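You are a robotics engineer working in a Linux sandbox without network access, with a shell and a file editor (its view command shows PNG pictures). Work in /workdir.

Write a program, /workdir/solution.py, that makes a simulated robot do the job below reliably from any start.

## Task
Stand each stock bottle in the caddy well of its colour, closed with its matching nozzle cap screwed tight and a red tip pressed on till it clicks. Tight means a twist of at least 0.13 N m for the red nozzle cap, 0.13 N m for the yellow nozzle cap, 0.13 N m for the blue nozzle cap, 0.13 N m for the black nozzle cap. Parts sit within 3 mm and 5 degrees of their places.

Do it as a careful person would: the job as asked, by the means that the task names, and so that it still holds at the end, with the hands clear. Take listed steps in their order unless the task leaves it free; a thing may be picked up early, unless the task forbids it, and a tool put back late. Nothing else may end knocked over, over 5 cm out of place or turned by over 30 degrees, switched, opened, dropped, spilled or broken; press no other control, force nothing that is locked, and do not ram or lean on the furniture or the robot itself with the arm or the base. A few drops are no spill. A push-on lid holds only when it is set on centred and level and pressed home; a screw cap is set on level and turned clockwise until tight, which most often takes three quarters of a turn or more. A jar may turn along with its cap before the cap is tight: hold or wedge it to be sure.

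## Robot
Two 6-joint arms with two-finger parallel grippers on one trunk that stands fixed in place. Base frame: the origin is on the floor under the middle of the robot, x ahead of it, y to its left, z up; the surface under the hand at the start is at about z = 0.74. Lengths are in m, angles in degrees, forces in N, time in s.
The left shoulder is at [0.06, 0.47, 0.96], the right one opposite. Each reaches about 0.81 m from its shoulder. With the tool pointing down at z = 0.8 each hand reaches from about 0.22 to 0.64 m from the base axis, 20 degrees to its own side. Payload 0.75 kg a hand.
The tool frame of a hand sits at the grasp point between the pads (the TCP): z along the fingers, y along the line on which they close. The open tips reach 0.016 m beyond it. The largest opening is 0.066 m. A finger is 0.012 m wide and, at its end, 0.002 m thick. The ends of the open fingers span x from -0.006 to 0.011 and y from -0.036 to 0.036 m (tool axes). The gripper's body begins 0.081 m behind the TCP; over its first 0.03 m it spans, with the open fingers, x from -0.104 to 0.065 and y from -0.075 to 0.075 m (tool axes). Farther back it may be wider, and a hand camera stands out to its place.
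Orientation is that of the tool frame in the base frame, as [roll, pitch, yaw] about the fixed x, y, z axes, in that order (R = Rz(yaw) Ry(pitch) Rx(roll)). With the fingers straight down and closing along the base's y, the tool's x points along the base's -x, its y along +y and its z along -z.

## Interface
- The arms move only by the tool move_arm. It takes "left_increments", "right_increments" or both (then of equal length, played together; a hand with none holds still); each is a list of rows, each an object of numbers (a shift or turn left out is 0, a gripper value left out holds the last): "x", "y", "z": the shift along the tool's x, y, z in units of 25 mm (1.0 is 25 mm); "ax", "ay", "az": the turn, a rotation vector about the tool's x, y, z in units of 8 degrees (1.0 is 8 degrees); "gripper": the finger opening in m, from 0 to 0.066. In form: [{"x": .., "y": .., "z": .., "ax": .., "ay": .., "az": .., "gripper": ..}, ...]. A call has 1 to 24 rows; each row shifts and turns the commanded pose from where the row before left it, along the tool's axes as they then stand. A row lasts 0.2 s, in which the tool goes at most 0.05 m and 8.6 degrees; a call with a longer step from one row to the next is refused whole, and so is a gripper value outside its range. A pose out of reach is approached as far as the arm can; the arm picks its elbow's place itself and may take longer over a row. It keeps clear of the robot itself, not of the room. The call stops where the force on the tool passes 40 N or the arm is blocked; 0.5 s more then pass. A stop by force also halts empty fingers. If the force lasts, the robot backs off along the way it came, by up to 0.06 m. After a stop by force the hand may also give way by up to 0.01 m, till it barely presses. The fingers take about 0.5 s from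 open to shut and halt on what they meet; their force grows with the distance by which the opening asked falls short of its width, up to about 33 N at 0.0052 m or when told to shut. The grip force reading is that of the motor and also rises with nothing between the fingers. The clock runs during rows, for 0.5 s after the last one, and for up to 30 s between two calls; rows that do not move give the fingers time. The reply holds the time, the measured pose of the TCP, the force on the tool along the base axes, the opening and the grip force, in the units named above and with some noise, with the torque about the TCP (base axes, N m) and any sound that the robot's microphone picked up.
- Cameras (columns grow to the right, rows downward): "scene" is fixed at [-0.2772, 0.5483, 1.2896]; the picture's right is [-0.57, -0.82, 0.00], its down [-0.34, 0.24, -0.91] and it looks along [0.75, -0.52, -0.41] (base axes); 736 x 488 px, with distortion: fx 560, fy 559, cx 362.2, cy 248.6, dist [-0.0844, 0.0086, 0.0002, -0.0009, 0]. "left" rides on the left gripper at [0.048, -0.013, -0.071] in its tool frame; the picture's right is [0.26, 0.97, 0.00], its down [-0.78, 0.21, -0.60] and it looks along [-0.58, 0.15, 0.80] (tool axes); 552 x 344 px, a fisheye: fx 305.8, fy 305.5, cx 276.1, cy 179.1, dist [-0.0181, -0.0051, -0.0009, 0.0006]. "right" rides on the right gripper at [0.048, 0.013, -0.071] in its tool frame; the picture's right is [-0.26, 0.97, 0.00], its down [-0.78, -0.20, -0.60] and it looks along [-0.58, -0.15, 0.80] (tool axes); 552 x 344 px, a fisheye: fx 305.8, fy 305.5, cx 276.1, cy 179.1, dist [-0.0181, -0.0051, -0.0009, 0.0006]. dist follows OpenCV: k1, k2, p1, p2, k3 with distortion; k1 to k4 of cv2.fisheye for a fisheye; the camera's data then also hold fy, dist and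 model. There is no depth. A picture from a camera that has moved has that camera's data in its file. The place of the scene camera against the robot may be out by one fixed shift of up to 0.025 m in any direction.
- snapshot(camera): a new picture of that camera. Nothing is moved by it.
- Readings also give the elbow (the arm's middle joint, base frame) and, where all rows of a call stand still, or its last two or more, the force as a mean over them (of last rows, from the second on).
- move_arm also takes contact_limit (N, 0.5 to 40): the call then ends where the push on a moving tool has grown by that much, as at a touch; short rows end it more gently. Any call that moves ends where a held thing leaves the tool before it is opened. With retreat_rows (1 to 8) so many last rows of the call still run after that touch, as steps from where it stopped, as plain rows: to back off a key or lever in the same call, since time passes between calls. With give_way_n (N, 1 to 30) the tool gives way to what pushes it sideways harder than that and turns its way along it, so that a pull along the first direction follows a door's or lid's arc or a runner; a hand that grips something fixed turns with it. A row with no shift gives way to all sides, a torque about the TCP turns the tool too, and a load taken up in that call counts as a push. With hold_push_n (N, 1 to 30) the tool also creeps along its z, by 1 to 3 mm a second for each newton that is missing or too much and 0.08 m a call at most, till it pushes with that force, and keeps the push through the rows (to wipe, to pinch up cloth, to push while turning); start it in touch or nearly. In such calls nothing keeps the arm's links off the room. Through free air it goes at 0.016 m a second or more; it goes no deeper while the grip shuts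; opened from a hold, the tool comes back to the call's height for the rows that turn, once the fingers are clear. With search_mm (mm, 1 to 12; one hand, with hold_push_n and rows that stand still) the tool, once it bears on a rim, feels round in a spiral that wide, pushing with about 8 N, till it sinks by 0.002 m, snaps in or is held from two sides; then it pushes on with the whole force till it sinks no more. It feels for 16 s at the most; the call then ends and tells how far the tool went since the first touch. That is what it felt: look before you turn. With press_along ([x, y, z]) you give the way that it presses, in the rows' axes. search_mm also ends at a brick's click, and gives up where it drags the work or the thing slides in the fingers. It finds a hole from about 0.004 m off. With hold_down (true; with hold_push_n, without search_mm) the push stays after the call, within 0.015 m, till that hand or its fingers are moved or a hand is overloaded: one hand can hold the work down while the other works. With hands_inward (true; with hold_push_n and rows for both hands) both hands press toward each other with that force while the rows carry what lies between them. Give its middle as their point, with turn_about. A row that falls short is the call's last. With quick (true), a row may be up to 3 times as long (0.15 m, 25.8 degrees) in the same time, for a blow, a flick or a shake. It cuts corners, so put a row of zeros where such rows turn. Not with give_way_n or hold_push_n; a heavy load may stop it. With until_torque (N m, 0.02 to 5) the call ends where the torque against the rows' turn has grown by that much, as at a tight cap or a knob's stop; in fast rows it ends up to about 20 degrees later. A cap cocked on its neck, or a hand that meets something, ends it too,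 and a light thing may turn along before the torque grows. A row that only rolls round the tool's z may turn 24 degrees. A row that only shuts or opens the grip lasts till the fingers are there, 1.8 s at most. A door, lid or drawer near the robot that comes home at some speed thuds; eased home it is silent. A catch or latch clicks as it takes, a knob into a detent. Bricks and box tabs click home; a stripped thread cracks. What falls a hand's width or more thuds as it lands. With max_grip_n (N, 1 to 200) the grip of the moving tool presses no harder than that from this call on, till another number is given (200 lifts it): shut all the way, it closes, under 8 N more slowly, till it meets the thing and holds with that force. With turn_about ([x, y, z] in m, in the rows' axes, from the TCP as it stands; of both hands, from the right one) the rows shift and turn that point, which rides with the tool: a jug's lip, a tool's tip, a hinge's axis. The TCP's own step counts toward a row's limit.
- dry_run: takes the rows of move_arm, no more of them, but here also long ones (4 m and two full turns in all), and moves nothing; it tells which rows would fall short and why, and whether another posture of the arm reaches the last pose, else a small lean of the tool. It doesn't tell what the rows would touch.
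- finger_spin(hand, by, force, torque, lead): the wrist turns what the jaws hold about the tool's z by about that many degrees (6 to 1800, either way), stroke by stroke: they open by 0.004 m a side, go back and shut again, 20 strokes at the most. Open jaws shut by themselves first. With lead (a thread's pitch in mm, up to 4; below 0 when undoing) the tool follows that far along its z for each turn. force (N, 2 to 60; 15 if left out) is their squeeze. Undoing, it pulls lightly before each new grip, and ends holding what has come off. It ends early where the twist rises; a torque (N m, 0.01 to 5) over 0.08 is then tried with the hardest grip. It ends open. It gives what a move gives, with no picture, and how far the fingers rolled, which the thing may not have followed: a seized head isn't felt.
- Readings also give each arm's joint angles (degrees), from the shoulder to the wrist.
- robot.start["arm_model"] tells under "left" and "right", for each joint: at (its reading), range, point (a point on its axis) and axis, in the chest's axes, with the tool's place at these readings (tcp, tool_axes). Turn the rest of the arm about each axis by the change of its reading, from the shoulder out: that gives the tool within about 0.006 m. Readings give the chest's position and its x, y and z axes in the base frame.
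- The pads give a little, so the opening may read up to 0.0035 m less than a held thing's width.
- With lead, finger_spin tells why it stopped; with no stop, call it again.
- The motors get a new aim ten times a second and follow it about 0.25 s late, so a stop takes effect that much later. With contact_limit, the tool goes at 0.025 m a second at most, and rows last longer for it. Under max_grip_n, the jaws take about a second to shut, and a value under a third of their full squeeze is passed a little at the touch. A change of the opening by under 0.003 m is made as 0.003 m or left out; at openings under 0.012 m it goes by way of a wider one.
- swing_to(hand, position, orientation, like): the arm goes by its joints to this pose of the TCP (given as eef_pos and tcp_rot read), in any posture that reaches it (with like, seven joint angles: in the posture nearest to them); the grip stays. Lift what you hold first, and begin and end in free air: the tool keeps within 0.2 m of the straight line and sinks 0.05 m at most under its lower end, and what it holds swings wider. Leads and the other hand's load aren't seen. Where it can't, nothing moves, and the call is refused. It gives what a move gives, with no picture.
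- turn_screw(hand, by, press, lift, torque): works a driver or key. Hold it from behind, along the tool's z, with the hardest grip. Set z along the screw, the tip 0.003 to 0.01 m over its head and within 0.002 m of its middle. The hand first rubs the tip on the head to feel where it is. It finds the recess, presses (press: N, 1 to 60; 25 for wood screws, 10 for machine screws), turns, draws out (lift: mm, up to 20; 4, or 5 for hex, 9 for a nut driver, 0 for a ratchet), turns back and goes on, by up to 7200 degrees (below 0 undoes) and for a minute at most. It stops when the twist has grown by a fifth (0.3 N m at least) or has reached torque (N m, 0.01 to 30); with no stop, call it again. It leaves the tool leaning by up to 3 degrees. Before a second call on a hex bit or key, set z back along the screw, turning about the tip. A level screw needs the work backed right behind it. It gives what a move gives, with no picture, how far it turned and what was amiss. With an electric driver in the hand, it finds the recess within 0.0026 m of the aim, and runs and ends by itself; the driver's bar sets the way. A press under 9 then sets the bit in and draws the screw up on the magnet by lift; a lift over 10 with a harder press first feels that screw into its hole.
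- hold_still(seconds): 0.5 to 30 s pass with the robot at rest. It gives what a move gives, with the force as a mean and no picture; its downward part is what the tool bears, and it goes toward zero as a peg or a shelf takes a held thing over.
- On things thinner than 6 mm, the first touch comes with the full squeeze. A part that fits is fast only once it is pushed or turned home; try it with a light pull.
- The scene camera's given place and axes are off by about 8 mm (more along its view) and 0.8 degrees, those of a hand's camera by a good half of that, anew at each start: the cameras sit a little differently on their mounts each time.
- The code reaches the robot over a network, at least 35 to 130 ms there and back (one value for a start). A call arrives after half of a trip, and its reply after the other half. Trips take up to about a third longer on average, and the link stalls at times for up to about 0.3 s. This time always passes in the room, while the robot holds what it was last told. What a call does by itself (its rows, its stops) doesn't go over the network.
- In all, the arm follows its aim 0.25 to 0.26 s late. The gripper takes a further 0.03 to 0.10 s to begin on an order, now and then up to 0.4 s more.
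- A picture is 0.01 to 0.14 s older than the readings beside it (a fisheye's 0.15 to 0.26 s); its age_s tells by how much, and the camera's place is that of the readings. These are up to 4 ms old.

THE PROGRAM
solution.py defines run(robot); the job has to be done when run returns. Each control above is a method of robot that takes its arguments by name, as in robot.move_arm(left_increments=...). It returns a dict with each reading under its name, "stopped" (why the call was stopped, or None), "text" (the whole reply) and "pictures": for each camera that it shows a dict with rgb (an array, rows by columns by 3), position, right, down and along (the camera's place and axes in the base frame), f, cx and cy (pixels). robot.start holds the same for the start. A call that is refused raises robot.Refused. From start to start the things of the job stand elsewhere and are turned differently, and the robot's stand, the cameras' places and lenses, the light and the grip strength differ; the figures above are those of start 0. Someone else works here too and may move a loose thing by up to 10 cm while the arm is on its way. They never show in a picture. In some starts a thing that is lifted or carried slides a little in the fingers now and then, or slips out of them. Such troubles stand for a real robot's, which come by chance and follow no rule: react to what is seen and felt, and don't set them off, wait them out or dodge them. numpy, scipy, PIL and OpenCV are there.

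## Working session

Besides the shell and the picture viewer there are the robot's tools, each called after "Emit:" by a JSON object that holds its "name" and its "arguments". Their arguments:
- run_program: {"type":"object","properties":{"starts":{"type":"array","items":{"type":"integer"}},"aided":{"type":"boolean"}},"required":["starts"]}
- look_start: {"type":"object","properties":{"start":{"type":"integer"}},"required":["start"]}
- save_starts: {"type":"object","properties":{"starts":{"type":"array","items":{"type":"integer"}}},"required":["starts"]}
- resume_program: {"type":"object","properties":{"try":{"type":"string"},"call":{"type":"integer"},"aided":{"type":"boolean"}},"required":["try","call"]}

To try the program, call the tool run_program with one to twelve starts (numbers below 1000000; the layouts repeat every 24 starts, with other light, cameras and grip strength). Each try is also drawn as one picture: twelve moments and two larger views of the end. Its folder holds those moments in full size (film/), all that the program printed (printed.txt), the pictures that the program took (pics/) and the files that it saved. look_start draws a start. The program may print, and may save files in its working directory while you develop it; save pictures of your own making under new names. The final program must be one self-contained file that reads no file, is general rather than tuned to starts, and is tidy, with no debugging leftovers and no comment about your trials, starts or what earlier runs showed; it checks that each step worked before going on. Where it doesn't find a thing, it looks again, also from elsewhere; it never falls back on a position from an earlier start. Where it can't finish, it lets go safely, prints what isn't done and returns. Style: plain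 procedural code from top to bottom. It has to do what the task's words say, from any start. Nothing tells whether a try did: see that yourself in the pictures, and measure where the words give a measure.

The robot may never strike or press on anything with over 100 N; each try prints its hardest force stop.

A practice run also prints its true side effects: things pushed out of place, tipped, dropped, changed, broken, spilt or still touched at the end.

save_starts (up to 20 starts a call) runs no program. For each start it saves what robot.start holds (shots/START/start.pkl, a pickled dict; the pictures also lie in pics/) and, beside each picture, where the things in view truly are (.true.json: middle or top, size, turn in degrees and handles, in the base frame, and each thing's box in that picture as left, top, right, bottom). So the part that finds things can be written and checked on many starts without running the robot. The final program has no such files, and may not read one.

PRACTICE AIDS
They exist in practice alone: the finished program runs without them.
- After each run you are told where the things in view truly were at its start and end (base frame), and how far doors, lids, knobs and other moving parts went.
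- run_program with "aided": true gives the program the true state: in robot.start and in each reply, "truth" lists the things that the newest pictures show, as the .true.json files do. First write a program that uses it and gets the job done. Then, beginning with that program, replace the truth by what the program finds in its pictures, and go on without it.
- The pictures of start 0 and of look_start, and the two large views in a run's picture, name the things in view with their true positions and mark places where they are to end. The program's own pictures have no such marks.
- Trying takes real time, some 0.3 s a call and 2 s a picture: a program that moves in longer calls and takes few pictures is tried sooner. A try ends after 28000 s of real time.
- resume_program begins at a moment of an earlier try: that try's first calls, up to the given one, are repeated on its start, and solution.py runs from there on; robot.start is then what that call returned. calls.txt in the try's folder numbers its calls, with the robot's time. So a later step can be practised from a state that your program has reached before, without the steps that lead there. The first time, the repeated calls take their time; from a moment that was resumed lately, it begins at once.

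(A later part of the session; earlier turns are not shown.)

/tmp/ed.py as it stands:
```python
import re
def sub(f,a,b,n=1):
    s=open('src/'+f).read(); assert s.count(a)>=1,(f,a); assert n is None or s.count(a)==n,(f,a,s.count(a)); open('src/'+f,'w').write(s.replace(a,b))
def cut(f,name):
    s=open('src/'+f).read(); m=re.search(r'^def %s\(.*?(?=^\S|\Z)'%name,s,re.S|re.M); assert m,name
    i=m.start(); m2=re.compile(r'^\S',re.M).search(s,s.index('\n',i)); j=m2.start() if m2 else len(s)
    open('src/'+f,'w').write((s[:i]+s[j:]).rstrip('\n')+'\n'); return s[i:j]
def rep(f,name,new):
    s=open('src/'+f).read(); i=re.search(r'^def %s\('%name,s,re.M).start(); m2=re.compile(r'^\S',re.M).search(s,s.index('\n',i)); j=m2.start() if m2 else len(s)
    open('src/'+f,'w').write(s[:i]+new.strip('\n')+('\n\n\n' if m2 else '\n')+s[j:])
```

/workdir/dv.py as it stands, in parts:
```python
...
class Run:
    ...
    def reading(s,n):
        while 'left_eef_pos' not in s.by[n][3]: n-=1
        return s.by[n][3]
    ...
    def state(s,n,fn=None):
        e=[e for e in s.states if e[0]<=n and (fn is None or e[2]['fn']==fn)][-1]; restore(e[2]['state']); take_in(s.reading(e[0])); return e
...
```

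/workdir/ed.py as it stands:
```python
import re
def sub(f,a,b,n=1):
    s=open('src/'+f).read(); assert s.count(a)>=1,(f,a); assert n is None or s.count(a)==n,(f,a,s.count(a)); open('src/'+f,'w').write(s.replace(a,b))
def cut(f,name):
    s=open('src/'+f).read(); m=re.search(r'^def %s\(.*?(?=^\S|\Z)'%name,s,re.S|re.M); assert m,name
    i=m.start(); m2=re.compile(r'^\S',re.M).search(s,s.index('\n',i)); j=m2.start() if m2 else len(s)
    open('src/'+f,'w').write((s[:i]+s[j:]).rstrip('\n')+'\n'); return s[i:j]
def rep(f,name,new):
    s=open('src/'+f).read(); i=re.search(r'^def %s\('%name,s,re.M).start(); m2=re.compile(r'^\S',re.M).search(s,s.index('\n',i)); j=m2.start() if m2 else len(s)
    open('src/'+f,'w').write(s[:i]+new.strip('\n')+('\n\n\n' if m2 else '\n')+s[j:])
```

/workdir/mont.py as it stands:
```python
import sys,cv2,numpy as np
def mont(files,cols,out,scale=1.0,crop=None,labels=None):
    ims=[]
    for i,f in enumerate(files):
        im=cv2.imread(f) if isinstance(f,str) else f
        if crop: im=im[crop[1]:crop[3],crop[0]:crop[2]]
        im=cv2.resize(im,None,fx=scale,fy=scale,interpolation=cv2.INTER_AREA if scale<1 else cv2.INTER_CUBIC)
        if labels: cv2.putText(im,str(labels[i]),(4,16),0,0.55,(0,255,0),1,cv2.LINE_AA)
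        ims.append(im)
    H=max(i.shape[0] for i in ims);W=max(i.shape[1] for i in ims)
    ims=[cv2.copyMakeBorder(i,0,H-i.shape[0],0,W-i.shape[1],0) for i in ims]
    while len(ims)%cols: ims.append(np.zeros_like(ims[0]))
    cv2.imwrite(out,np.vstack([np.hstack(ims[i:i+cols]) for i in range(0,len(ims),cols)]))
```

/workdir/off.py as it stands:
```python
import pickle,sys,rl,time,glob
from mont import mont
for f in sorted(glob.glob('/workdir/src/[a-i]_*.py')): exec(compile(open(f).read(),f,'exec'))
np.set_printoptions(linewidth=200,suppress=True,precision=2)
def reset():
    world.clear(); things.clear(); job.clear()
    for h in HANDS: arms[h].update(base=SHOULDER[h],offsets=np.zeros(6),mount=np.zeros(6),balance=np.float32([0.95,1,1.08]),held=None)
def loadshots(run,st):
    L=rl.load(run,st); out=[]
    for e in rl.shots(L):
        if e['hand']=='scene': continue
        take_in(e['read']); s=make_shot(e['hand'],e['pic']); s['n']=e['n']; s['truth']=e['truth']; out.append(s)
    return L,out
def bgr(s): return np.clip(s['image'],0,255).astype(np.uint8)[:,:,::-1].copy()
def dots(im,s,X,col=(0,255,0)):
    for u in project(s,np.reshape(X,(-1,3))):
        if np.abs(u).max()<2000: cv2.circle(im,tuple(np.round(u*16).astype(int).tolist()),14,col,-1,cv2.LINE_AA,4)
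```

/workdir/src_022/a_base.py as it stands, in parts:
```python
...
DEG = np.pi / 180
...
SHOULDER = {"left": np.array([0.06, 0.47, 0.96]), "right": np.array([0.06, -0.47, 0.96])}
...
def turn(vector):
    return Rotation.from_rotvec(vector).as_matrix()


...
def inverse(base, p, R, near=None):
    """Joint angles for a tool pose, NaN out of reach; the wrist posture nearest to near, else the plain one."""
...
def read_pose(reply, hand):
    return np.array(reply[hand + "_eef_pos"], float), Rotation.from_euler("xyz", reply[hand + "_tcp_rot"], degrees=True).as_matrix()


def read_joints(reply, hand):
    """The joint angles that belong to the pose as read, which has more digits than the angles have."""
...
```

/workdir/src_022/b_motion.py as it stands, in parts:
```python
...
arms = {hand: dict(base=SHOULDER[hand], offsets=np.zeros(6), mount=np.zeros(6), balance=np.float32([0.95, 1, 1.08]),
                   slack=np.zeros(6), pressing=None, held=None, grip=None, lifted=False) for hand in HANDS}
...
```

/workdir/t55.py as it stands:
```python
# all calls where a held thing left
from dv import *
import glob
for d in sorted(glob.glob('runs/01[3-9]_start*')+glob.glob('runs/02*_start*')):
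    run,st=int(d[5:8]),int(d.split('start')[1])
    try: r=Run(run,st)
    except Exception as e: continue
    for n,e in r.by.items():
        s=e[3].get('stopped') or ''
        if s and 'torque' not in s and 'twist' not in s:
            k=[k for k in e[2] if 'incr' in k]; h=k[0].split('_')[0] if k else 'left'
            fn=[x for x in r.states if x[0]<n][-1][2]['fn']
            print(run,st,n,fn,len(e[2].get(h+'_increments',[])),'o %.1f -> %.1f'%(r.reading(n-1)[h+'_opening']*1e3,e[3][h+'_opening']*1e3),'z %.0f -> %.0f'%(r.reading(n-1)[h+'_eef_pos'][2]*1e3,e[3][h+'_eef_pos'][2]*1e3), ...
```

```bash
cd /workdir; sed -i "s/fn=\[x for x in r.states if x\[0\]<n\]\[-1\]\[2\]\['fn'\]/fn=([x[2]['fn'] for x in r.states if x[0]<n] or ['?'])[-1]/" t55.py; ./py t55.py
```

```text
14 53 97 ? 2 o 19.2 -> 19.2 z 756 -> 757  stopped in row 2 (right hand): the force on the tool passed its limit at 40 N (the readings are from after the stop); the commanded pose is now the me
17 97 640 line_up 3 o 11.6 -> 11.6 z 925 -> 927  stopped in row 3 (left hand): the force on the tool passed its limit at 47 N (the readings are from after the stop); the commanded pose is now the mea
19 122 1027 seek 22 o 66.0 -> 66.0 z 937 -> 888  stopped in row 22 (right hand): the arm was blocked (forearm on something outside); the commanded pose is now the measured one
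19 122 1222 seek 22 o 66.0 -> 66.0 z 940 -> 882  stopped in row 22 (right hand): the arm was blocked (forearm on something outside); the commanded pose is now the measured one
19 122 1417 seek 22 o 66.0 -> 66.0 z 936 -> 890  stopped in row 22 (right hand): the arm was blocked (forearm on something outside); the commanded pose is now the measured one
19 122 1612 seek 22 o 66.0 -> 66.0 z 938 -> 891  stopped in row 22 (right hand): the arm was blocked (forearm on something outside); the commanded pose is now the measured one
19 122 1807 seek 22 o 66.0 -> 66.0 z 937 -> 885  stopped in row 22 (right hand): the arm was blocked (forearm on something outside); the commanded pose is now the measured one
19 122 2002 seek 22 o 66.0 -> 66.0 z 939 -> 892  stopped in row 16 (right hand): the arm was blocked; the commanded pose is now the measured one
19 142 185 aim 24 o 49.6 -> 0.0 z 925 -> 979  stopped in row 6 (right hand): the held thing left the tool; the commanded pose is now the measured one
19 142 803 set_down 24 o 49.6 -> 0.0 z 813 -> 869  stopped in row 20 (left hand): the held thing left the tool; the commanded pose is now the measured one
21 160 694 aim 24 o 10.2 -> 0.0 z 996 -> 1129 thud stopped in row 16 (left hand): the held thing left the tool; the commanded pose is now the measured one
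22 170 450 aim 16 o 37.4 -> 0.0 z 812 -> 871  stopped in row 5 (right hand): the held thing left the tool; the commanded pose is now the measured one
22 176 299 set_down 11 o 50.3 -> 0.0 z 966 -> 925  stopped in row 11 (left hand): the held thing left the tool; the commanded pose is now the measured one
22 176 728 set_down 24 o 50.0 -> 0.0 z 811 -> 937 thud stopped in row 9 (left hand): the held thing left the tool; the commanded pose is now the measured one
22 181 736 grasp 8 o 49.9 -> 37.4 z 879 -> 919  stopped in row 8 (right hand): the held thing left the tool; the commanded pose is now the measured one
22 191 63 grasp 8 o 50.3 -> 40.3 z 882 -> 926  stopped in row 8 (left hand): the held thing left the tool; the commanded pose is now the measured one
```

```bash
cd /workdir; grep -n '^def ' src/f_plan.py; sed -n '/^def find_way/,/^def rate_grips/p' src/f_plan.py | head -150; sed -n '/!! the blue cap/,$p' runs/022_start170/trace.txt | grep -v ' fit ' | head -70 | cut -c1-180
```

```text
15:def stack_heights(thing, height=0.0):
19:def box_gap(centres, pose, low, high):
25:def part_gap(centres, kind, p, axis):
32:def gaps(centres, radii, left_out=(), arm=None, floor=True):
57:def arm_gaps(hand, q, width, left_out=(), both=True, loaded=False):
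68:def posture_cost(q):
75:def crowding_cost(room):
82:def raised(hand, q, height):
89:def keeps_clear(hand, way, marks, margin):
104:def find_way(hand, start, goal):
121:def parking(hand):
125:def route(hand, goal):
135:def lift_clear(hand):
144:def travel(hand, goal):
165:def park(hand):
172:def grasps(kind):
188:def tight_grasps():
195:def grip_of(rows):
201:def poses_round(p, axis, grip, count):
208:def rate(hand, p, R, width, shut, left_out, rise):
222:def rate_grips(hand, thing, grips, widths, p, axis, rise, left_out, count=36):
231:def rolling_aside(thing):
237:def plan_grasp(thing, hands, goal=None, rows=None, count=36):
262:def plan_view(hand, point, left_out, distances, wanted):
def find_way(hand, start, goal):
    """A joint path to goal that keeps clear of everything: direct, over raised ends or by way of chance postures."""
    chance, heights = np.random.default_rng(0), (0, 0.06, 0.12, 0.2)
    lifts = [(raised(hand, start, up), raised(hand, goal, down)[::-1]) for up in heights for down in heights]
    for margin, tries in ((0.02, 0), (0.02, 120), (0.008, 400)):
        ways = [np.vstack(pair) for pair in lifts]
        for out, back in (lifts[k] for k in chance.integers(len(lifts), size=tries)):
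            via = (out[-1] + back[0]) / 2 + chance.normal([0, -0.2, 0, 0, 0, 0], [0.25, 0.25, 0.25, 0.3, 0.4, 0.6])
            ways.append(np.vstack([out, np.clip(via, JOINT_LOW, JOINT_HIGH), back]))
        marks = [np.r_[0, np.cumsum(np.abs(np.diff(way, axis=0)) @ [0.5, 0.5, 0.35, 0.15, 0.2, 0.06] + 1e-9)] for way in ways]
        for way, mark in sorted(zip(ways, marks), key=lambda entry: entry[1][-1]):
            path = keeps_clear(hand, way, mark, margin)
            if path is not None:
                return path
    return None


def parking(hand):
    return inverse(arms[hand]["base"], np.array(PARKING[hand]), tool_axes(0, 0, 0))


def route(hand, goal):
    """A free joint path to goal, if need be by way of a place high up; else None."""
    path = find_way(hand, joints(hand), goal)
    for via in (inverse(arms[hand]["base"], np.array(PARKING[hand]) * [1.6, 0.5, 1], tool_axes(0, 0, 0)), parking(hand)):
        if path is None:
            legs = find_way(hand, joints(hand), via), find_way(hand, via, goal)
            path = None if any(leg is None for leg in legs) else np.vstack(legs)
    return path


def lift_clear(hand):
    """Lifts an empty hand straight up over the bottles, as far as that is free."""
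    path = raised(hand, joints(hand), max(OVER_BOTTLES + 0.06 - tool_pose(hand)[0][2], 0))
    room = arm_gaps(hand, path, arms[hand]["width"])
    free = np.cumprod((room > np.minimum(room[0], 0.008) - 0.001).all(1)).sum()
    if free > 2:
        follow(hand, paced(hand, path[:free], 0.6))


def travel(hand, goal):
    """Moves to the joint angles goal along a free way."""
    for _ in range(6):
        path = route(hand, goal)
        if path is None and not arms[hand]["held"]:
            lift_clear(hand)
            path = route(hand, goal)
        require(path is not None, f"the {hand} arm finds no free way")
        bent = np.abs(path[:, 4]) > min(12 * DEG, 0.9 * abs(goal[4]))
        if abs(joints(hand)[4]) < 4 * DEG:
            reply = swing(hand, path[bent.argmax()])
        else:
            reply = follow(hand, paced(hand, path, 0.7 if arms[hand]["held"] else 1.0))
        if reply["stopped"]:
            wait(1)
        require(not reply["stopped"], f"the {hand} arm was stopped: {reply['stopped']}")
        if norm(tool_pose(hand)[0] - forward(arms[hand]["base"], goal)[0]) < 0.015 and abs(joints(hand)[3] - goal[3]) < 30 * DEG:
            return
    raise RuntimeError(f"the {hand} arm does not get where it is sent")


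def park(hand):
    if not arms[hand]["held"] and np.abs(joints(hand) - parking(hand)).max() > 3 * DEG:
        travel(hand, parking(hand))


# ---------------------------------------------------------------- choosing grasps and views

def grasps(kind):
    """Rows of: height on the part, angle of its axis to the hand's, skew of the fingers, depth between them, opening, cost."""
    if kind == "bottle":
        return np.array([(height, angle, 0, depth, width, abs(abs(angle) - 40) / 100 + (width < 0.06) * 1.5)
                         for height in (0.07, 0.09, 0.11, 0.13) for depth, width in ((0.006, 0.065), (0.011, 0.057))
                         for angle in (0, 20, -20, 40, -40, 55, -55, 70, -70, 85, -85, 105, -105, 125, -125)])
    if kind == "cap":
        return np.array([(0.008, angle, 0, depth, width, abs(angle) / 15 + (width < 0.05) + 300 * (depth - 0.01))
                         for depth in (0.01, 0.0125) for width in (0.054, 0.045)
                         for angle in (0, 10, -10, 20, -20, 40, -40, 65, -65, 90, -90, 110, -110)])
    return np.array([(0.011 if -110 < angle < 90 else 0.014, angle, 0, depth, width,
                      abs(abs(angle) - 62) / 25 + (angle > 0) * 0.7 + 2 * (abs(angle) > 90) + (width < 0.02) + 600 * (depth - 0.012))
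                     for depth in (0.012, 0.013, 0.014, 0.015) for width in (0.022, 0.018)
                     for angle in (0, 25, -25, 50, -50, 58, -58, 66, -66, 75, -75, 85, -85, 100, -100, 115, -115, 130, -130)])


def tight_grasps():
    """Further grasps for a tip that is hemmed in: off its middle and askew."""
    return np.array([(height, side * angle, skew, depth, 0.019, 10 + abs(skew) / 6 + 600 * (depth - 0.012))
                     for height in (0.007, 0.011, 0.0155) for skew in (0, -12, 12) for depth in (0.013, 0.0145)
                     for side in (1, -1) for angle in range(42, 139, 6)])


def grip_of(rows):
    """A part's lower end and axis in the tool's frame, for rows of grasps."""
    axis = about(2, rows[:, 2] * DEG) @ about(1, -rows[:, 1] * DEG) @ -EZ
    return np.array([0.0034, 0.0003, 0]) + rows[:, 3:4] * EZ - rows[:, 0:1] * axis, axis


def poses_round(p, axis, grip, count):
    """The tool poses all round an axis that bring the grip's point and axis to p and axis."""
    frame = about(2, np.arctan2(axis[1], axis[0])) @ about(1, np.arccos(np.clip(axis[2], -1, 1)))
    R = frame @ about(2, np.arange(count) * 2 * np.pi / count) @ (np.diag([1, -1, -1]) @ turn_onto(grip[1], -EZ))
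    return p - R @ grip[0], R


def rate(hand, p, R, width, shut, left_out, rise):
    """The cost of tool poses at a part, with the fingers open and shut, on the way up by rise and on the way back along the fingers."""
    base, both = arms[hand]["base"], arms[other_hand(hand)]["held"] is not None
    q = inverse(base, p, R)
    up, back = inverse(base, p + rise, R, q), inverse(base, p - BACK_OFF * R[..., 2], R, q)
    cost = np.mean([posture_cost(stage) for stage in (q, up, back)], 0) + 0.1 * np.abs(np.nan_to_num(q[..., 5]))
    for stage, widths, share in ((q, width, 0.7), (q, shut, 0.4), (up, shut, 0.5), (back, width, 0.5)):
        for opening in np.unique(widths):
            left = np.isfinite(cost) & (widths == opening)
            if left.any():
                cost[left] += share * crowding_cost(arm_gaps(hand, stage[left], opening, left_out, both))
    return cost


def rate_grips(hand, thing, grips, widths, p, axis, rise, left_out, count=36):
450 909 .... !! the blue cap has slipped out of the fingers 
450 909 . free_hands
450 909 .. let_go right
454 918 . survey
510 1032 .  caddy [458, 462, 465, 468, 471, 474, 477, 480, 486, 490, 493, 496, 499, 502, 505, 508] [-0.1 -0.8 -0.5] 0.98
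510 1032 . take_stock
510 1032 .  stock missing []
510 1032 . close_bottle blue bottle2
510 1032 .. set_cap_on blue bottle2 blue cap6
510 1032 ... grasp blue cap6
519 1054 ....  shut right [7. 0. 10.0 54] cost 1.8 e [-1.1 -0.1 -0.6] F[1.3 0.8 2.7] o37.4   33.1
520 1056 ... aim right blue bottle2
523 1061 .... side_shots right
528 1072 ....  grip blue cap [523] (array([ 1.8, -0.9, -0.8]), np.float64(1.1))
528 1072 ....  line_up held [ 0.5  0.2 -0.4] base [-2.  -0.3 -0.1] side [-2.  -0.3 -1.6] True [119, 118, 118, 116, 119, 75, 117, 41, 118, 117, 117, 97, 117, 119, 116, 118, 119, 117
531 1081 ...  near e [-0.4 -0.6  0.2] 0.3 F[-2.6 -4.8 -0.5] o37.4  
532 1084 ...  bear (2, 5, 5) e [ 0.6  1.  -0.3] 0.3 F[ 1.7  2.  10.3] o37.4  
532 1084 ... let_go right
535 1088 .. grasp blue bottle2
544 1106 ...  shut left [74. -70. 4.0 65] cost 0.3 e [ 3.7  3.  -0.3] F[-0.4  2.5  2.4] o49.5   32.7
544 1106 .. screw_tight blue cap6
556 1123 ...  bear (2.5, 5) e [ 0.  -0.1 -0.2] 0.3 F[0.1 1.3 7.2] o37.1  
557 1126 ...  spin 110 turned 110 T 0.06 e [ 0.3 -1.4 -0.2] F[-1.7 -1.9  6.8] o37.1  
558 1130 ...  spin 110 turned 220 T 0.07 e [-0.8 -0.2 -0.4] F[-2.2 -3.   6.8] o37.1  
559 1133 ...  spin 96 turned 315 T 0.05 e [ 0.2  0.4 -0.8] F[ 0.7  1.5 10. ] o37.1  
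569 1153 ...  bear (2.5, 5) e [ 0.  -0.4  0.7] 0.1 F[-0.9 -1.4  8.6] o37.1  
570 1156 ...  spin 110 turned 425 T 0.12 e [ 0.5 -1.5  0.4] F[-2.7 -3.4  6.2] o37.1  
571 1158 ...  spin 110 turned 452 T -0.27 e [-0.4 -0.6  0.3] F[2.4 2.7 2.1] o37.4 stopped in row 5 (right hand)
572 1159 ...  spin 4 turned 455 T 0.3 e [-0.4 -0.7  0.3] F[-2.7 -4.7  5.1] o37.4  
575 1162 ...  twist 0.29
575 1162 ... let_go right
578 1167 .. let_go left
580 1170 . press_tip_on blue bottle2
580 1170 .. grasp red tip8
591 1196 ...  shut right [11. -66. 12.0 22] cost 3.0 e [-0.1  1.7  0.1] F[ 0.8 -0.1  1.7] o10.9   33.1
592 1198 .. aim right blue bottle2
596 1208 ... side_shots right
601 1218 ...  grip red tip [596] (array([-1.4, -0.4, -0.2]), np.float64(0.9))
601 1218 ...  line_up held [-0.  -0.  -0.1] base [-3.3 -1.3 -1.4] side [-2.1 -0.7 -2.7] True [232, 232, 233, 233, 233, 233, 233, 233, 233, 233, 232, 233, 234, 234, 232, 233, 232, 2
603 1227 ..  near e [ 0.3 -0.1  0.3] 0.2 F[ 0.8 -0.1  1.8] o10.9  
604 1229 ..  bear () e [-1.3  0.3  4.9] 0.5 F[0.1 0.6 2. ] o10.9  
605 1230 ..  bear (3, 6, 6) e [-0.2 -0.3  1.7] 0.2 F[ 0.4  0.8 11.2] o10.9  snap
606 1231 .. let_go right
609 1235 . stand_in_well blue bottle2
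609 1235 .. lay_handier red tip11
609 1235 .. grasp blue bottle2
620 1256 ...  shut left [128. -40. 6.0 65] cost 0.3 e [ 1.8 -1.  -1.5] F[ 2.5 -4.5 -0.9] o49.9   33.2
621 1258 .. aim left blue bottle2
624 1264 ... side_shots left
629 1276 ...  grip blue bottle [624] (array([ 1.6, -1.2, -2. ]), np.float64(0.1))
629 1276 ...  caddy [624, 628] [-0.1  0.4  0.4] 0.91
629 1276 ...  caddy [628] [-0.  -0.1  0.1] 0.91
629 1276 ...  grip blue bottle [624, 628] (array([-0.2, -0.6, -1.8]), np.float64(0.6))
635 1288 ..  near e [0.7 0.  1.3] 0.6 F[-2.1  0.6 -1.7] o49.9  
636 1290 ..  bear () e [ 0.   0.1 32.2] 0.4 F[ 0.4 -0.7 -0.6] o49.9  
637 1293 ..  bear (2, 4, 4) e [-0.8  1.2  0.9] 0.6 F[-0.3  0.9  3.3] o49.9  
637 1293 .. let_go left
640 1297 . free_hands
642 1303 . survey
656 1334 . close_bottle yellow bottle1
656 1334 .. bring_to_station yellow bottle1
656 1334 ... grasp yellow bottle1
665 1350 ....  shut left [69. -70. 6.0 65] cost 1.1 e [ 0.8  1.2 -0.2] F[-0.9  0.1  0.1] o49.5   33.0
666 1352 ... set_down left
667 1358 . free_hands
667 1358 .. lay_aside left
667 1358 ... set_down left
667 1358 . free_hands
667 1358 .. lay_aside left
667 1358 ... set_down left
```

```bash
cd /workdir; sed -n '/^656 1334 . close_bottle/,$p' runs/022_start170/trace.txt | grep -v ' fit ' | head -50 | cut -c1-150; ./py lg.py 22 170 664 680 yellow | cut -c1-200; cat > /tmp/q.py <<'E'
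from dv import *
r=Run(22,170)
for n in range(664,672): print(n,r.by[n][1],r.reading(n)['left_joint angles'],r.by[n][3]['text'][:300])
E
./py /tmp/q.py;  sed -n '1,103p' src/f_plan.py
```

```text
656 1334 . close_bottle yellow bottle1
656 1334 .. bring_to_station yellow bottle1
656 1334 ... grasp yellow bottle1
665 1350 ....  shut left [69. -70. 6.0 65] cost 1.1 e [ 0.8  1.2 -0.2] F[-0.9  0.1  0.1] o49.5   33.0
666 1352 ... set_down left
667 1358 . free_hands
667 1358 .. lay_aside left
667 1358 ... set_down left
667 1358 . free_hands
667 1358 .. lay_aside left
667 1358 ... set_down left
667 1358 . free_hands
667 1358 .. lay_aside left
667 1358 ... set_down left
667 1358 . free_hands
667 1358 .. let_go left
671 1367 . survey
727 1481 .  caddy [675, 679, 682, 685, 688, 691, 694, 697, 703, 707, 710, 713, 716, 719, 722, 725] [-0.  -0.4 -0.6] 0.98
727 1481 . take_stock
727 1481 .  stock missing []
727 1481 . close_bottle yellow bottle1
727 1481 .. bring_to_station yellow bottle1
727 1481 ... grasp yellow bottle1
734 1503 ....  shut left [91. -84. 6.0 65] cost 2.5 e [ 3.8 -0.7  0.4] F[-0.5  1.2  0.2] o49.9   32.5
735 1505 ... set_down left
740 1519 .... side_shots left
745 1528 ....  grip yellow bottle [740] (array([ 1.1, -1.1, -3.5]), np.float64(0.9))
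748 1536 ....  near e [-0.  -0.5 -0.2] 0.5 F[-0.8  1.8 -1.3] o49.9  
749 1538 ....  bear (1, 2.5, 2.5) e [ 0.1 -0.   0.6] 0.2 F[-0.3  2.1  3.9] o49.9  
749 1538 .... let_go left
752 1542 .. set_cap_on yellow bottle1 yellow cap5
752 1542 ... grasp yellow cap5
766 1567 ....  shut right [7. 40. 10.0 54] cost 5.3 e [ 0.6 -0.5 -0.1] F[ 5.   2.  -0.1] o37.1   33.3
767 1569 ... aim right yellow bottle1
774 1580 .... side_shots right
781 1596 ....  grip yellow cap [774] (array([ 1.4,  0.6, -0. ]), np.float64(0.4))
781 1596 ....  line_up held [ 0.   0.  -0.1] base [-0.9 -2.6  0.5] side [-1.6 -0.7 -1.7] True [101, 101, 102, 100, 101, 101, 88, 87, 46, 101, 102, 100
786 1608 ...  near e [0.2 0.3 0.7] 0.4 F[ 1.9  4.2 -1.4] o37.1  
787 1611 ...  bear (2, 5, 5) e [-0.3 -1.2 -0.2] 1.2 F[ 2.1 -2.1 13.7] o37.1  
787 1611 ... let_go right
790 1615 .. grasp yellow bottle1
800 1636 ...  shut left [74. -69. 4.0 65] cost 0.3 e [ 0.4 -1.6 -0.8] F[ 1.4 -1.5  0.2] o49.5   32.6
800 1636 .. screw_tight yellow cap5
809 1650 ...  bear (2.5, 5) e [ 0.1  0.9 -0.2] 0.3 F[ 1.4  3.8 10.8] o37.4  
810 1654 ...  spin 110 turned 110 T 0.09 e [ 0.7 -0.3 -0.5] F[ 0.7 -0.2 10.1] o37.4  
811 1657 ...  spin 110 turned 219 T 0.13 e [-1.5  1.1 -0.4] F[0.  0.5 8.6] o37.4  
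812 1660 ...  spin 96 turned 315 T 0.06 e [-0.4  2.  -0.5] F[0.2 0.6 7.2] o37.4  
821 1680 ...  bear (2.5, 5) e [-0.6  0.2 -0.4] 0.2 F[-0.5  2.2  6.1] o37.1  
822 1683 ...  spin 110 turned 424 T 0.1 e [-0.2  0.6 -0.7] F[-1.4 -1.3  5.8] o37.1  
823 1685 ...  spin 110 turned 451 T -0.33 e [-1.3  0.9 -1.3] F[-0.6  0.   1.9] o37.1 stopped in row 5 (right ha
664 move l 2 [401.8 401.8 765.7] [1.5, 1.1, -2.9] 0.0651 1348.6   ([407, 408, 765], 90) ([565, -266, 763], 23)
665 move l 1 [401.2 401.5 765.9] [-0.9, 0.1, 0.1] 0.0495 1350.1   ([406, 408, 765], 90) ([565, -266, 763], 23)
666 move l 8 [398.3 401.3 807.1] [-0.4, -0.3, -5.6] 0.0495 1352.4   ([403, 407, 807], 90) ([565, -266, 763], 23)
667 move l 24 [410.3 218.8 871.4] [4.0, -1.7, -4.4] 0.0495 1357.7   ([419, 229, 872], 50) ([565, -266, 763], 23)
668 move l 1 [410.4 218.3 873.6] [2.2, -1.6, -2.0] 0.0647 1359.8   ([480, 185, 775], 90) ([565, -266, 763], 23)
669 move l 9 [387.8 236.  912.2] [3.6, -2.0, -1.0] 0.0647 1362.3   ([480, 184, 775], 90) ([565, -266, 763], 23)
670 move l 8 [ 388.7  239.3 1006.7] [0.1, 0.0, -2.6] 0.0647 1364.5   ([480, 184, 775], 90) ([565, -266, 763], 23)
671 move l 11 [ 243.8  424.4 1078. ] [-0.2, -1.4, -1.7] 0.0647 1367.3   ([480, 184, 775], 90) ([565, -266, 763], 23)
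672 move l 1 [ 243.7  424.5 1078.2] [0.2, -1.5, -2.3] 0.0647 1368.1   ([480, 184, 775], 90) ([565, -266, 763], 23)
673 move l 12 [ 221.9  155.1 1015.1] [-1.4, 1.8, 0.0] 0.0647 1371.3   ([480, 184, 775], 90) ([565, -266, 763], 23)
674 hold 1372.4   ([480, 184, 775], 90) ([565, -266, 763], 23)
676 move l 24 [ 470.4  368.6 1025.5] [4.2, -0.7, 0.3] 0.0647 1378.0   ([480, 184, 775], 90) ([565, -266, 763], 23)
677 move l 4 [ 487.6  422.2 1033.9] [3.3, -0.1, 0.0] 0.0647 1379.6   ([480, 184, 775], 90) ([565, -266, 763], 23)
678 hold 1380.7   ([480, 184, 775], 90) ([565, -266, 763], 23)
680 move l 15 [ 505.2   33.8 1010.2] [-3.2, 6.2, -1.5] 0.0647 1384.6   ([480, 184, 775], 90) ([565, -266, 763], 23)
664 move_arm [1.2, 24.8, 0.0, 122.2, 30.6, 37.1, 62.3] t: 1348.6
left_eef_pos: [0.4018, 0.4018, 0.7657]
left_tcp_rot: [-179.3, -17.8, -93.7]
left_contact_force: [1.5, 1.1, -2.9]
left_torque: [0.02, 0.02, 0.03]
left_opening: 0.0651
left_gripper_force: 0.2
left_joint angles: [1.2, 24.8, 0.0, 122.2, 30.6, 37.1, 62.3]
left_elbow: [0.2401, 0.466, 1.207]
righ
665 move_arm [1.2, 24.8, 0.0, 122.1, 30.5, 37.4, 62.2] t: 1350.1
left_eef_pos: [0.4012, 0.4015, 0.7659]
left_tcp_rot: [-179.5, -17.9, -93.9]
left_contact_force: [-0.9, 0.1, 0.1]
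left_mean force: [-0.34, 0.18, -0.68]
left_torque: [-0.02, -0.04, 0.11]
left_opening: 0.0495
left_gripper_force: 33.0
left_joint angles: [1.2, 24.8, 0.0, 122.1, 30.5, 37.4, 62.2
666 move_arm [1.2, 18.1, 0.0, 121.8, 26.3, 44.2, 67.5] t: 1352.4
left_eef_pos: [0.3983, 0.4013, 0.8071]
left_tcp_rot: [179.9, -18.0, -94.0]
left_contact_force: [-0.4, -0.3, -5.6]
left_torque: [0.0, -0.05, 0.02]
left_opening: 0.0495
left_gripper_force: 33.0
left_joint angles: [1.2, 18.1, 0.0, 121.8, 26.3, 44.2, 67.5]
left_elbow: [0.21, 0.467, 1.227]
righ
667 move_arm [35.8, 8.4, 0.0, 129.9, -11.9, 1.7, 59.0] t: 1357.7
left_eef_pos: [0.4103, 0.2188, 0.8714]
left_tcp_rot: [-148.5, 26.2, -160.9]
left_contact_force: [4.0, -1.7, -4.4]
left_torque: [0.05, 0.08, -0.01]
left_opening: 0.0495
left_gripper_force: 33.1
left_joint angles: [35.8, 8.4, 0.0, 129.9, -11.9, 1.7, 59.0]
left_elbow: [0.1431, 0.4098, 1.248]

668 move_arm [35.8, 8.1, 0.0, 130.1, -13.4, 1.2, 60.5] t: 1359.8
left_eef_pos: [0.4104, 0.2183, 0.8736]
left_tcp_rot: [-147.9, 26.5, -160.8]
left_contact_force: [2.2, -1.6, -2.0]
left_mean force: [2.93, -1.44, -2.29]
left_torque: [0.0, 0.03, -0.01]
left_opening: 0.0647
left_gripper_force: 0.0
left_joint angles: [35.8, 8.1, 0.0, 130.1, -13.4, 1.2, 60.5]

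669 move_arm [36.1, -2.3, 0.0, 133.6, -8.3, 8.1, 55.3] t: 1362.3
left_eef_pos: [0.3878, 0.236, 0.9122]
left_tcp_rot: [-148.4, 27.1, -160.8]
left_contact_force: [3.6, -2.0, -1.0]
left_torque: [-0.03, -0.04, -0.01]
left_opening: 0.0647
left_gripper_force: 0.1
left_joint angles: [36.1, -2.3, 0.0, 133.6, -8.3, 8.1, 55.3]
left_elbow: [0.0981, 0.442, 1.2619]

670 move_arm [36.2, -12.7, 0.0, 123.6, -4.6, 28.8, 51.4] t: 1364.5
left_eef_pos: [0.3887, 0.2393, 1.0067]
left_tcp_rot: [-149.0, 27.4, -160.2]
left_contact_force: [0.1, 0.0, -2.6]
left_torque: [-0.05, 0.0, 0.04]
left_opening: 0.0647
left_gripper_force: 0.0
left_joint angles: [36.2, -12.7, 0.0, 123.6, -4.6, 28.8, 51.4]
left_elbow: [0.0539, 0.4751, 1.266]
r
671 move_arm [17.5, -32.5, 0.0, 116.3, -3.3, 95.8, 15.1] t: 1367.3
left_eef_pos: [0.2438, 0.4244, 1.078]
left_tcp_rot: [177.0, 1.3, 178.0]
left_contact_force: [-0.2, -1.4, -1.7]
left_torque: [-0.04, -0.06, 0.07]
left_opening: 0.0647
left_gripper_force: 0.0
left_joint angles: [17.5, -32.5, 0.0, 116.3, -3.3, 95.8, 15.1]
left_elbow: [-0.0461, 0.5029, 1.2451]


# ---------------------------------------------------------------- keeping clear

# The parts as cylinders: from, to, radius.
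CYLINDERS = {"bottle": ((0, 0.143, 0.0254), (0.143, 0.162, 0.016)), "cap": ((0, 0.015, 0.019), (0.015, 0.034, 0.0038)), "tip": ((0, 0.02, 0.0065),)}
# Heights and radii of balls that cover a carried part.
LOAD_BALLS = {"bottle": [(z, 0.028) for z in (0.014, 0.04, 0.07, 0.1, 0.128)] + [(0.152, 0.019)], "cap": [(0.01, 0.021), (0.029, 0.006)], "tip": [(0.01, 0.012)]}
OVER_BOTTLES = 0.95
BACK_OFF = 0.045
LIFT = 0.045
PARKING = {"left": (0.24, 0.42, 1.08), "right": (0.24, -0.42, 1.08)}


def stack_heights(thing, height=0.0):
    return [(thing["kind"], height)] + [entry for rider, rise in thing["riders"] for entry in stack_heights(rider, height + rise)]


def box_gap(centres, pose, low, high):
    local = (centres - pose[0]) @ pose[1]
    beyond = np.maximum(low - local, local - high)
    return norm(np.maximum(beyond, 0)) + np.minimum(beyond.max(-1), 0)


def part_gap(centres, kind, p, axis):
    height = np.einsum("...i,...i", centres - p, axis)
    off = np.sqrt(np.maximum(np.einsum("...i,...i", centres - p, centres - p) - height ** 2, 0))
    beyond = [(np.maximum(low - height, height - high), off - radius) for low, high, radius in CYLINDERS[kind]]
    return np.min([np.hypot(np.maximum(a, 0), np.maximum(b, 0)) + np.minimum(np.maximum(a, b), 0) for a, b in beyond], 0)


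def gaps(centres, radii, left_out=(), arm=None, floor=True):
    """The room between sets of balls and each obstacle; the first is the zone where leaflet and cloth may be."""
    board = world.get("board", (np.array([0.4, 0, BOARD_Z]), np.eye(3)))
    easel = board[0] + [0.125, 0.025, -0.009], about(1, 20 * DEG)
    leaflet = box_gap(centres, easel, [0, -0.29, -0.1], [0.2, 0.29, 0.29])
    cloth = box_gap(centres, (board[0], np.eye(3)), [0.13, -0.6, -0.1], [0.3, -0.4, 0.07])
    robot_plate = box_gap(centres, (np.zeros(3), np.eye(3)), [-1, -0.62, 0], [0.18, 0.62, 0.835])
    side_wall = centres[..., 1] - board[0][1] + 0.62
    found = [np.minimum(leaflet, cloth), robot_plate, side_wall]
    if floor:
        found.append(centres[..., 2] - TABLE_Z)
    if floor and "board" in world:
        found.append(box_gap(centres, board, [*-BOARD_HALF, -0.1], [*BOARD_HALF, 0.001]))
    if "board" in world:
        found.append(box_gap(centres, world["caddy"], [*-CADDY_HALF, -0.1], [*CADDY_HALF, 0]))
    if sum(thing["kind"] == "bottle" for thing in things) + len(job.get("gone", ())) < len(COLOURS):
        found.append(box_gap(centres, (np.zeros(3), np.eye(3)), [0.25, -1, 0], [1, 1, OVER_BOTTLES]))
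    found += [part_gap(centres, thing["kind"], thing["p"], thing["axis"]) for thing in other_things(*left_out)]
    if arm:
        theirs, sizes = arm_balls(arm, joints(arm), arms[arm]["width"])
        squares = np.sum(centres ** 2, -1)[..., None] - 2 * centres @ theirs.T + np.sum(theirs ** 2, -1)
        found.append((np.sqrt(np.abs(squares)) - sizes).min(-1) - 0.004)
    return np.stack([(gap - radii).min(-1) for gap in found], -1)


def arm_gaps(hand, q, width, left_out=(), both=True, loaded=False):
    centres, radii = arm_balls(hand, q, width)
    radii = 1.15 * radii + 0.001
    if loaded:
        p, R = forward(arms[hand]["base"], q)
        heights, sizes = np.array([(rise + z, size) for kind, rise in stack_heights(arms[hand]["held"]) for z, size in LOAD_BALLS[kind]]).T
        load = arms[hand]["grip"][0] + heights[:, None] * arms[hand]["grip"][1]
        centres, radii = np.concatenate([centres, p[..., None, :] + load @ np.swapaxes(R, -1, -2)], -2), np.r_[radii, sizes]
    return gaps(centres, radii, left_out, other_hand(hand) if both else None)


def posture_cost(q):
    """Grows near the ends of the joints' ranges and the stretched wrist; infinite beyond them."""
    spare = np.minimum(q - JOINT_LOW, JOINT_HIGH - q)
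    cost = np.exp(-np.abs(spare) / (8 * DEG)).sum(-1) + 3 * np.exp(-np.abs(q[..., 4]) / (10 * DEG)) + 0.3 * q[..., 3] ** 2
    return np.where((spare > 0).all(-1) & (np.abs(q[..., 4]) > 6 * DEG), cost, np.inf)


def crowding_cost(room):
    """Grows as the room shrinks; a graze, which the balls' own margin mostly covers, is a last resort."""
    least = room[..., 1:].min(-1)
    cost = np.exp(-np.maximum(room[..., 1:], 0) / 0.006).sum(-1) + np.maximum(0.02 - room[..., 0], 0) * 40
    return np.where(least > -0.003, cost + (least < 0) * (10 - 5000 * least), np.inf)


def raised(hand, q, height):
    """The joint path straight up by that height, or as far as the arm gets."""
    p, R = forward(arms[hand]["base"], q)
    path = straight_path(hand, q, p + height * EZ, R, int(height / 0.01) + 1)
    return np.vstack([q, path[np.cumprod(((path > JOINT_LOW) & (path < JOINT_HIGH)).all(1)) > 0]])


def keeps_clear(hand, way, marks, margin):
    """The way as a dense joint path if it keeps the margin, less near ends that have less room; else None."""
    arm = arms[hand]
    left_out = family(arm["held"]) if arm["held"] else ()
    for spacing in (0.12, 0.02):
        dense = np.linspace(0, marks[-1], int(marks[-1] / spacing) + 4)
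        path = np.stack([np.interp(dense, marks, way[:, j]) for j in range(6)], 1)
        room = arm_gaps(hand, path, arm["width"], left_out, loaded=bool(left_out))
        ends = room[[0, -1]] - 0.2 * np.abs(room[[0, -1]]) - 0.001
        away = np.maximum(np.stack([dense, dense[::-1]]) - 0.05, 0)[..., None] * 0.1
        if (room <= np.minimum(margin, (ends[:, None] + away).min(0))).any():
            return None
    return path
```

```bash
cd /workdir; cat > /tmp/q.py <<'E'
from dv import *
r=Run(22,170)
print(r.by[667][3]['text'][-900:]); print(len(r.by[667][2]['left_increments']))
e=r.state(666,'set_down'); 
import off
h='left'; t=arms[h]['held']
from ed import *
p,R=read_pose(r.by[666][3],h); q=read_joints(r.by[666][3],h)
for w in r.by[667][2]['left_increments']:
    p=p+R@np.array([w.get(k,0) for k in 'xyz'])*.025; R=R@turn(np.array([w.get(k,0) for k in('ax','ay','az')])*8*DEG); q=inverse(SHOULDER[h],p,R,q); print(np.round(q/DEG,1))
print(read_joints(r.by[667][3],h)/DEG, arms[h]['offsets']/DEG)
E
./py /tmp/q.py; cat t42.py; ls exp
```

```text
[0.4103, 0.2188, 0.8714]
left_tcp_rot: [-148.5, 26.2, -160.9]
left_contact_force: [4.0, -1.7, -4.4]
left_torque: [0.05, 0.08, -0.01]
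left_opening: 0.0495
left_gripper_force: 33.1
left_joint angles: [35.8, 8.4, 0.0, 129.9, -11.9, 1.7, 59.0]
left_elbow: [0.1431, 0.4098, 1.248]
left hand out of reach, approached as far as the arm can: row 22 (row 22: the arm can't take that pose from this posture; short by 0.012 m and 4.0 degrees)
right_eef_pos: [0.2408, -0.4242, 1.0792]
right_tcp_rot: [-178.1, -0.6, 178.1]
right_contact_force: [0.9, 0.0, -0.3]
right_torque: [0.05, 0.01, 0.0]
right_opening: 0.0659
right_gripper_force: 0.1
right_joint angles: [16.0, -31.8, 0.0, 115.6, -1.7, 97.5, 17.6]
right_elbow: [-0.0429, -0.5001, 1.2459]
left joints allow a turn about the tool's z of: [360.0, -150.0]
chest position: [-0.0001, 0.0001, 0.9599]
chest axes: [[1.0, 0.0, 0.0], [0.0, 1.0, 0.0], [0.0, 0.0, 1.0]]
24
[ -1.2  16.7 121.5 -25.5  45.7 -68.7]
[ -1.2  13.4 120.5 -23.6  49.5 -71.4]
[ -1.2  10.3 119.2 -22.1  53.4 -73.9]
[ -3.1   9.7 120.2 -21.1  51.  -72. ]
[ -5.1   9.6 120.9 -20.2  47.9 -70.1]
[ -7.1   9.5 121.5 -19.4  44.9 -68.2]
[ -9.1   9.4 122.1 -18.6  41.9 -66.2]
[-11.    9.3 122.8 -17.8  38.9 -64.3]
[-12.9   9.2 123.4 -17.1  36.  -62.4]
[-14.9   9.1 124.  -16.4  33.  -60.5]
[-16.8   9.  124.7 -15.6  30.1 -58.5]
[-18.7   8.9 125.3 -15.   27.2 -56.6]
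[-20.6   8.7 125.9 -14.4  24.3 -54.6]
[-22.5   8.6 126.5 -13.8  21.4 -52.6]
[-24.4   8.5 127.1 -13.3  18.5 -50.5]
[-26.3   8.4 127.7 -13.   15.6 -48.2]
[-28.2   8.3 128.3 -12.8  12.7 -45.8]
[-30.    8.2 128.9 -13.1   9.9 -42.9]
[-31.9   8.  129.5 -14.3   7.  -39.2]
[-33.8   7.9 130.1 -18.2   4.2 -32.7]
[-35.7   7.8 130.7 -40.4   1.5  -8. ]
[-37.6   7.7 131.3  21.6  -1.9 -67.4]
[-39.4   7.5 131.9   6.2  -4.6 -49.4]
[-41.3   7.4 132.5   3.   -7.5 -43.7]
[-35.8    8.41 129.85  11.88   1.71 -59.1 ] [ 1.41 -0.04 -0.08 -3.52  0.26 -1.08]
from dv import *
import glob
for d in sorted(glob.glob('runs/01[89]_start*')):
    run,st=int(d[5:8]),int(d.split('start')[1]); r=Run(run,st); cross=0; last={}
    out=[]
    for n in sorted(r.by):
        e=r.by[n]; R=e[3]
        if not isinstance(R,dict) or 'left_joint angles' not in R: continue
        for h in HANDS:
            p=R[h+'_joint angles'][5]
            if h in last and p*last[h]<0: cross+=1
            last[h]=p
        t=R.get('text','')
        if 'out of reach' in t: out.append((n,[l for l in t.split('\n') if 'out of reach' in l][0][:6]+[l for l in t.split('\n') if 'out of reach' in l][0][58:190],R['left_joint angles'][5],R['right_joint angles'][5]))
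    print(d,'crossings',cross)
    for o in out: print('   ',*o)
--
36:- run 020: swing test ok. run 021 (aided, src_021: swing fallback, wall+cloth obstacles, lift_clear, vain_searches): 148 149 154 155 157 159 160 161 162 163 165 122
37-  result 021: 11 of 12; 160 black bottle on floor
common.py
dbg.py
e1.py
e10.py
e2.py
e3.py
e4.py
e5.py
e6.py
e7.py
e8.py
e9.py
x_swing.py
```

```bash
cd /workdir; cat exp/x_swing.py; ls *.py | tr '\n' ' '; grep -n RESUME *.py | head; cat runs/020*/printed.txt | head -40
```

```text
def _run(robot):
    job.update(robot=robot, gone=[]); take_in(robot.start); rng=np.random.default_rng(1); sw=swing
    def sw2(h,q):
        a=joints(h); t=job['reply']['t']; r=sw(h,q); print(h[0],(a/DEG).round(0),(q/DEG).round(0),((joints(h)-q)/DEG).round(1),'%.1f'%(r['t']-t),r['stopped']); return r
    _G['swing']=sw2
    for h,s in (('left',-1),('right',1)):
        park(other_hand(h)); n=0
        while n<7:
            q=rng.uniform([20,-10,80,-40,-60,-130],[55,30,125,40,-20,130])*DEG*[s,1,1,1,1,1]
            if arm_gaps(h,q,OPEN).min()<0.04: continue
            n+=1
            travel(h,q)
            if n%3==0:
                z=q.copy(); z[4]=0
                if arm_gaps(h,z,OPEN).min()>0.02: follow(h,paced(h,np.linspace(joints(h),z,10),1))
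            park(h)
    print('ok')
ana1.py ana2.py cal1.py cal2.py cal3.py cam0.py carve.py dev.py dv.py ed.py fing.py fit1.py lg.py mont.py moved.py off.py p1.py rl.py sh.py solution.py study1.py study2.py t1.py t10.py t11.py t12.py t13.py t14.py t15.py t16.py t17.py t18.py t2.py t20.py t21.py t22.py t23.py t24.py t25.py t26.py t27.py t28.py t29.py t3.py t30.py t31.py t32.py t33.py t34.py t35.py t36.py t37.py t38.py t39.py t4.py t40.py t41.py t42.py t43.py t44.py t45.py t46.py t47.py t48.py t49.py t5.py t50.py t51.py t52.py t53.py t54.py t55.py t6.py t7.py t8.py t9.py tipt.py truth.py solution.py:2235:        if 'RESUME' not in _G: _run(robot)
solution.py:2237:            a,b,c,d,e=_pk.loads(_z.decompress(_b64.b64decode(RESUME))); parts[:]=a; things[:]=b; arms.update(c); world.update(d); job.update(robot=robot,gone=e); take_in(robot.start)
l [-38.  -5. 108.  23.   0. 107.] [-35.  -9. 109.  20.  13.  91.] [-0.3  0.5 -0.5  0.2 -0.3  0.3] 1.2 None
r [ 30. -10. 109.  23.  -0. -62.] [ 28. -13. 110.  20.  13. -52.] [ 0.5  0.5 -0.3 -0.5 -0.7  0.4] 1.1 None
r [ 44.  -3.  98. -44.   0. -17.] [ 40.  -7. 100. -38.  13. -12.] [ 0.2  0.6 -0.4 -0.1 -0.4 -0.2] 1.1 None
ok
END t=166 0 of 4
l [-38.  -5. 108.  18.  -0. 113.] [-35.  -9. 109.  16.  13.  96.] [-0.2  0.6 -0.3  0.6 -0.7 -0.3] 1.2 None
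r [ 30. -10. 109.  20.   0. -59.] [ 28. -13. 110.  17.  13. -49.] [ 0.3  0.6 -0.4  0.9 -0.6 -1. ] 1.1 None
r [ 44.  -3.  98. -42.  -0. -18.] [ 40.  -7. 100. -36.  13. -14.] [ 0.2  0.7 -0.6  0.3 -0.3 -0.9] 1.0 None
ok
END t=163 0 of 4
```

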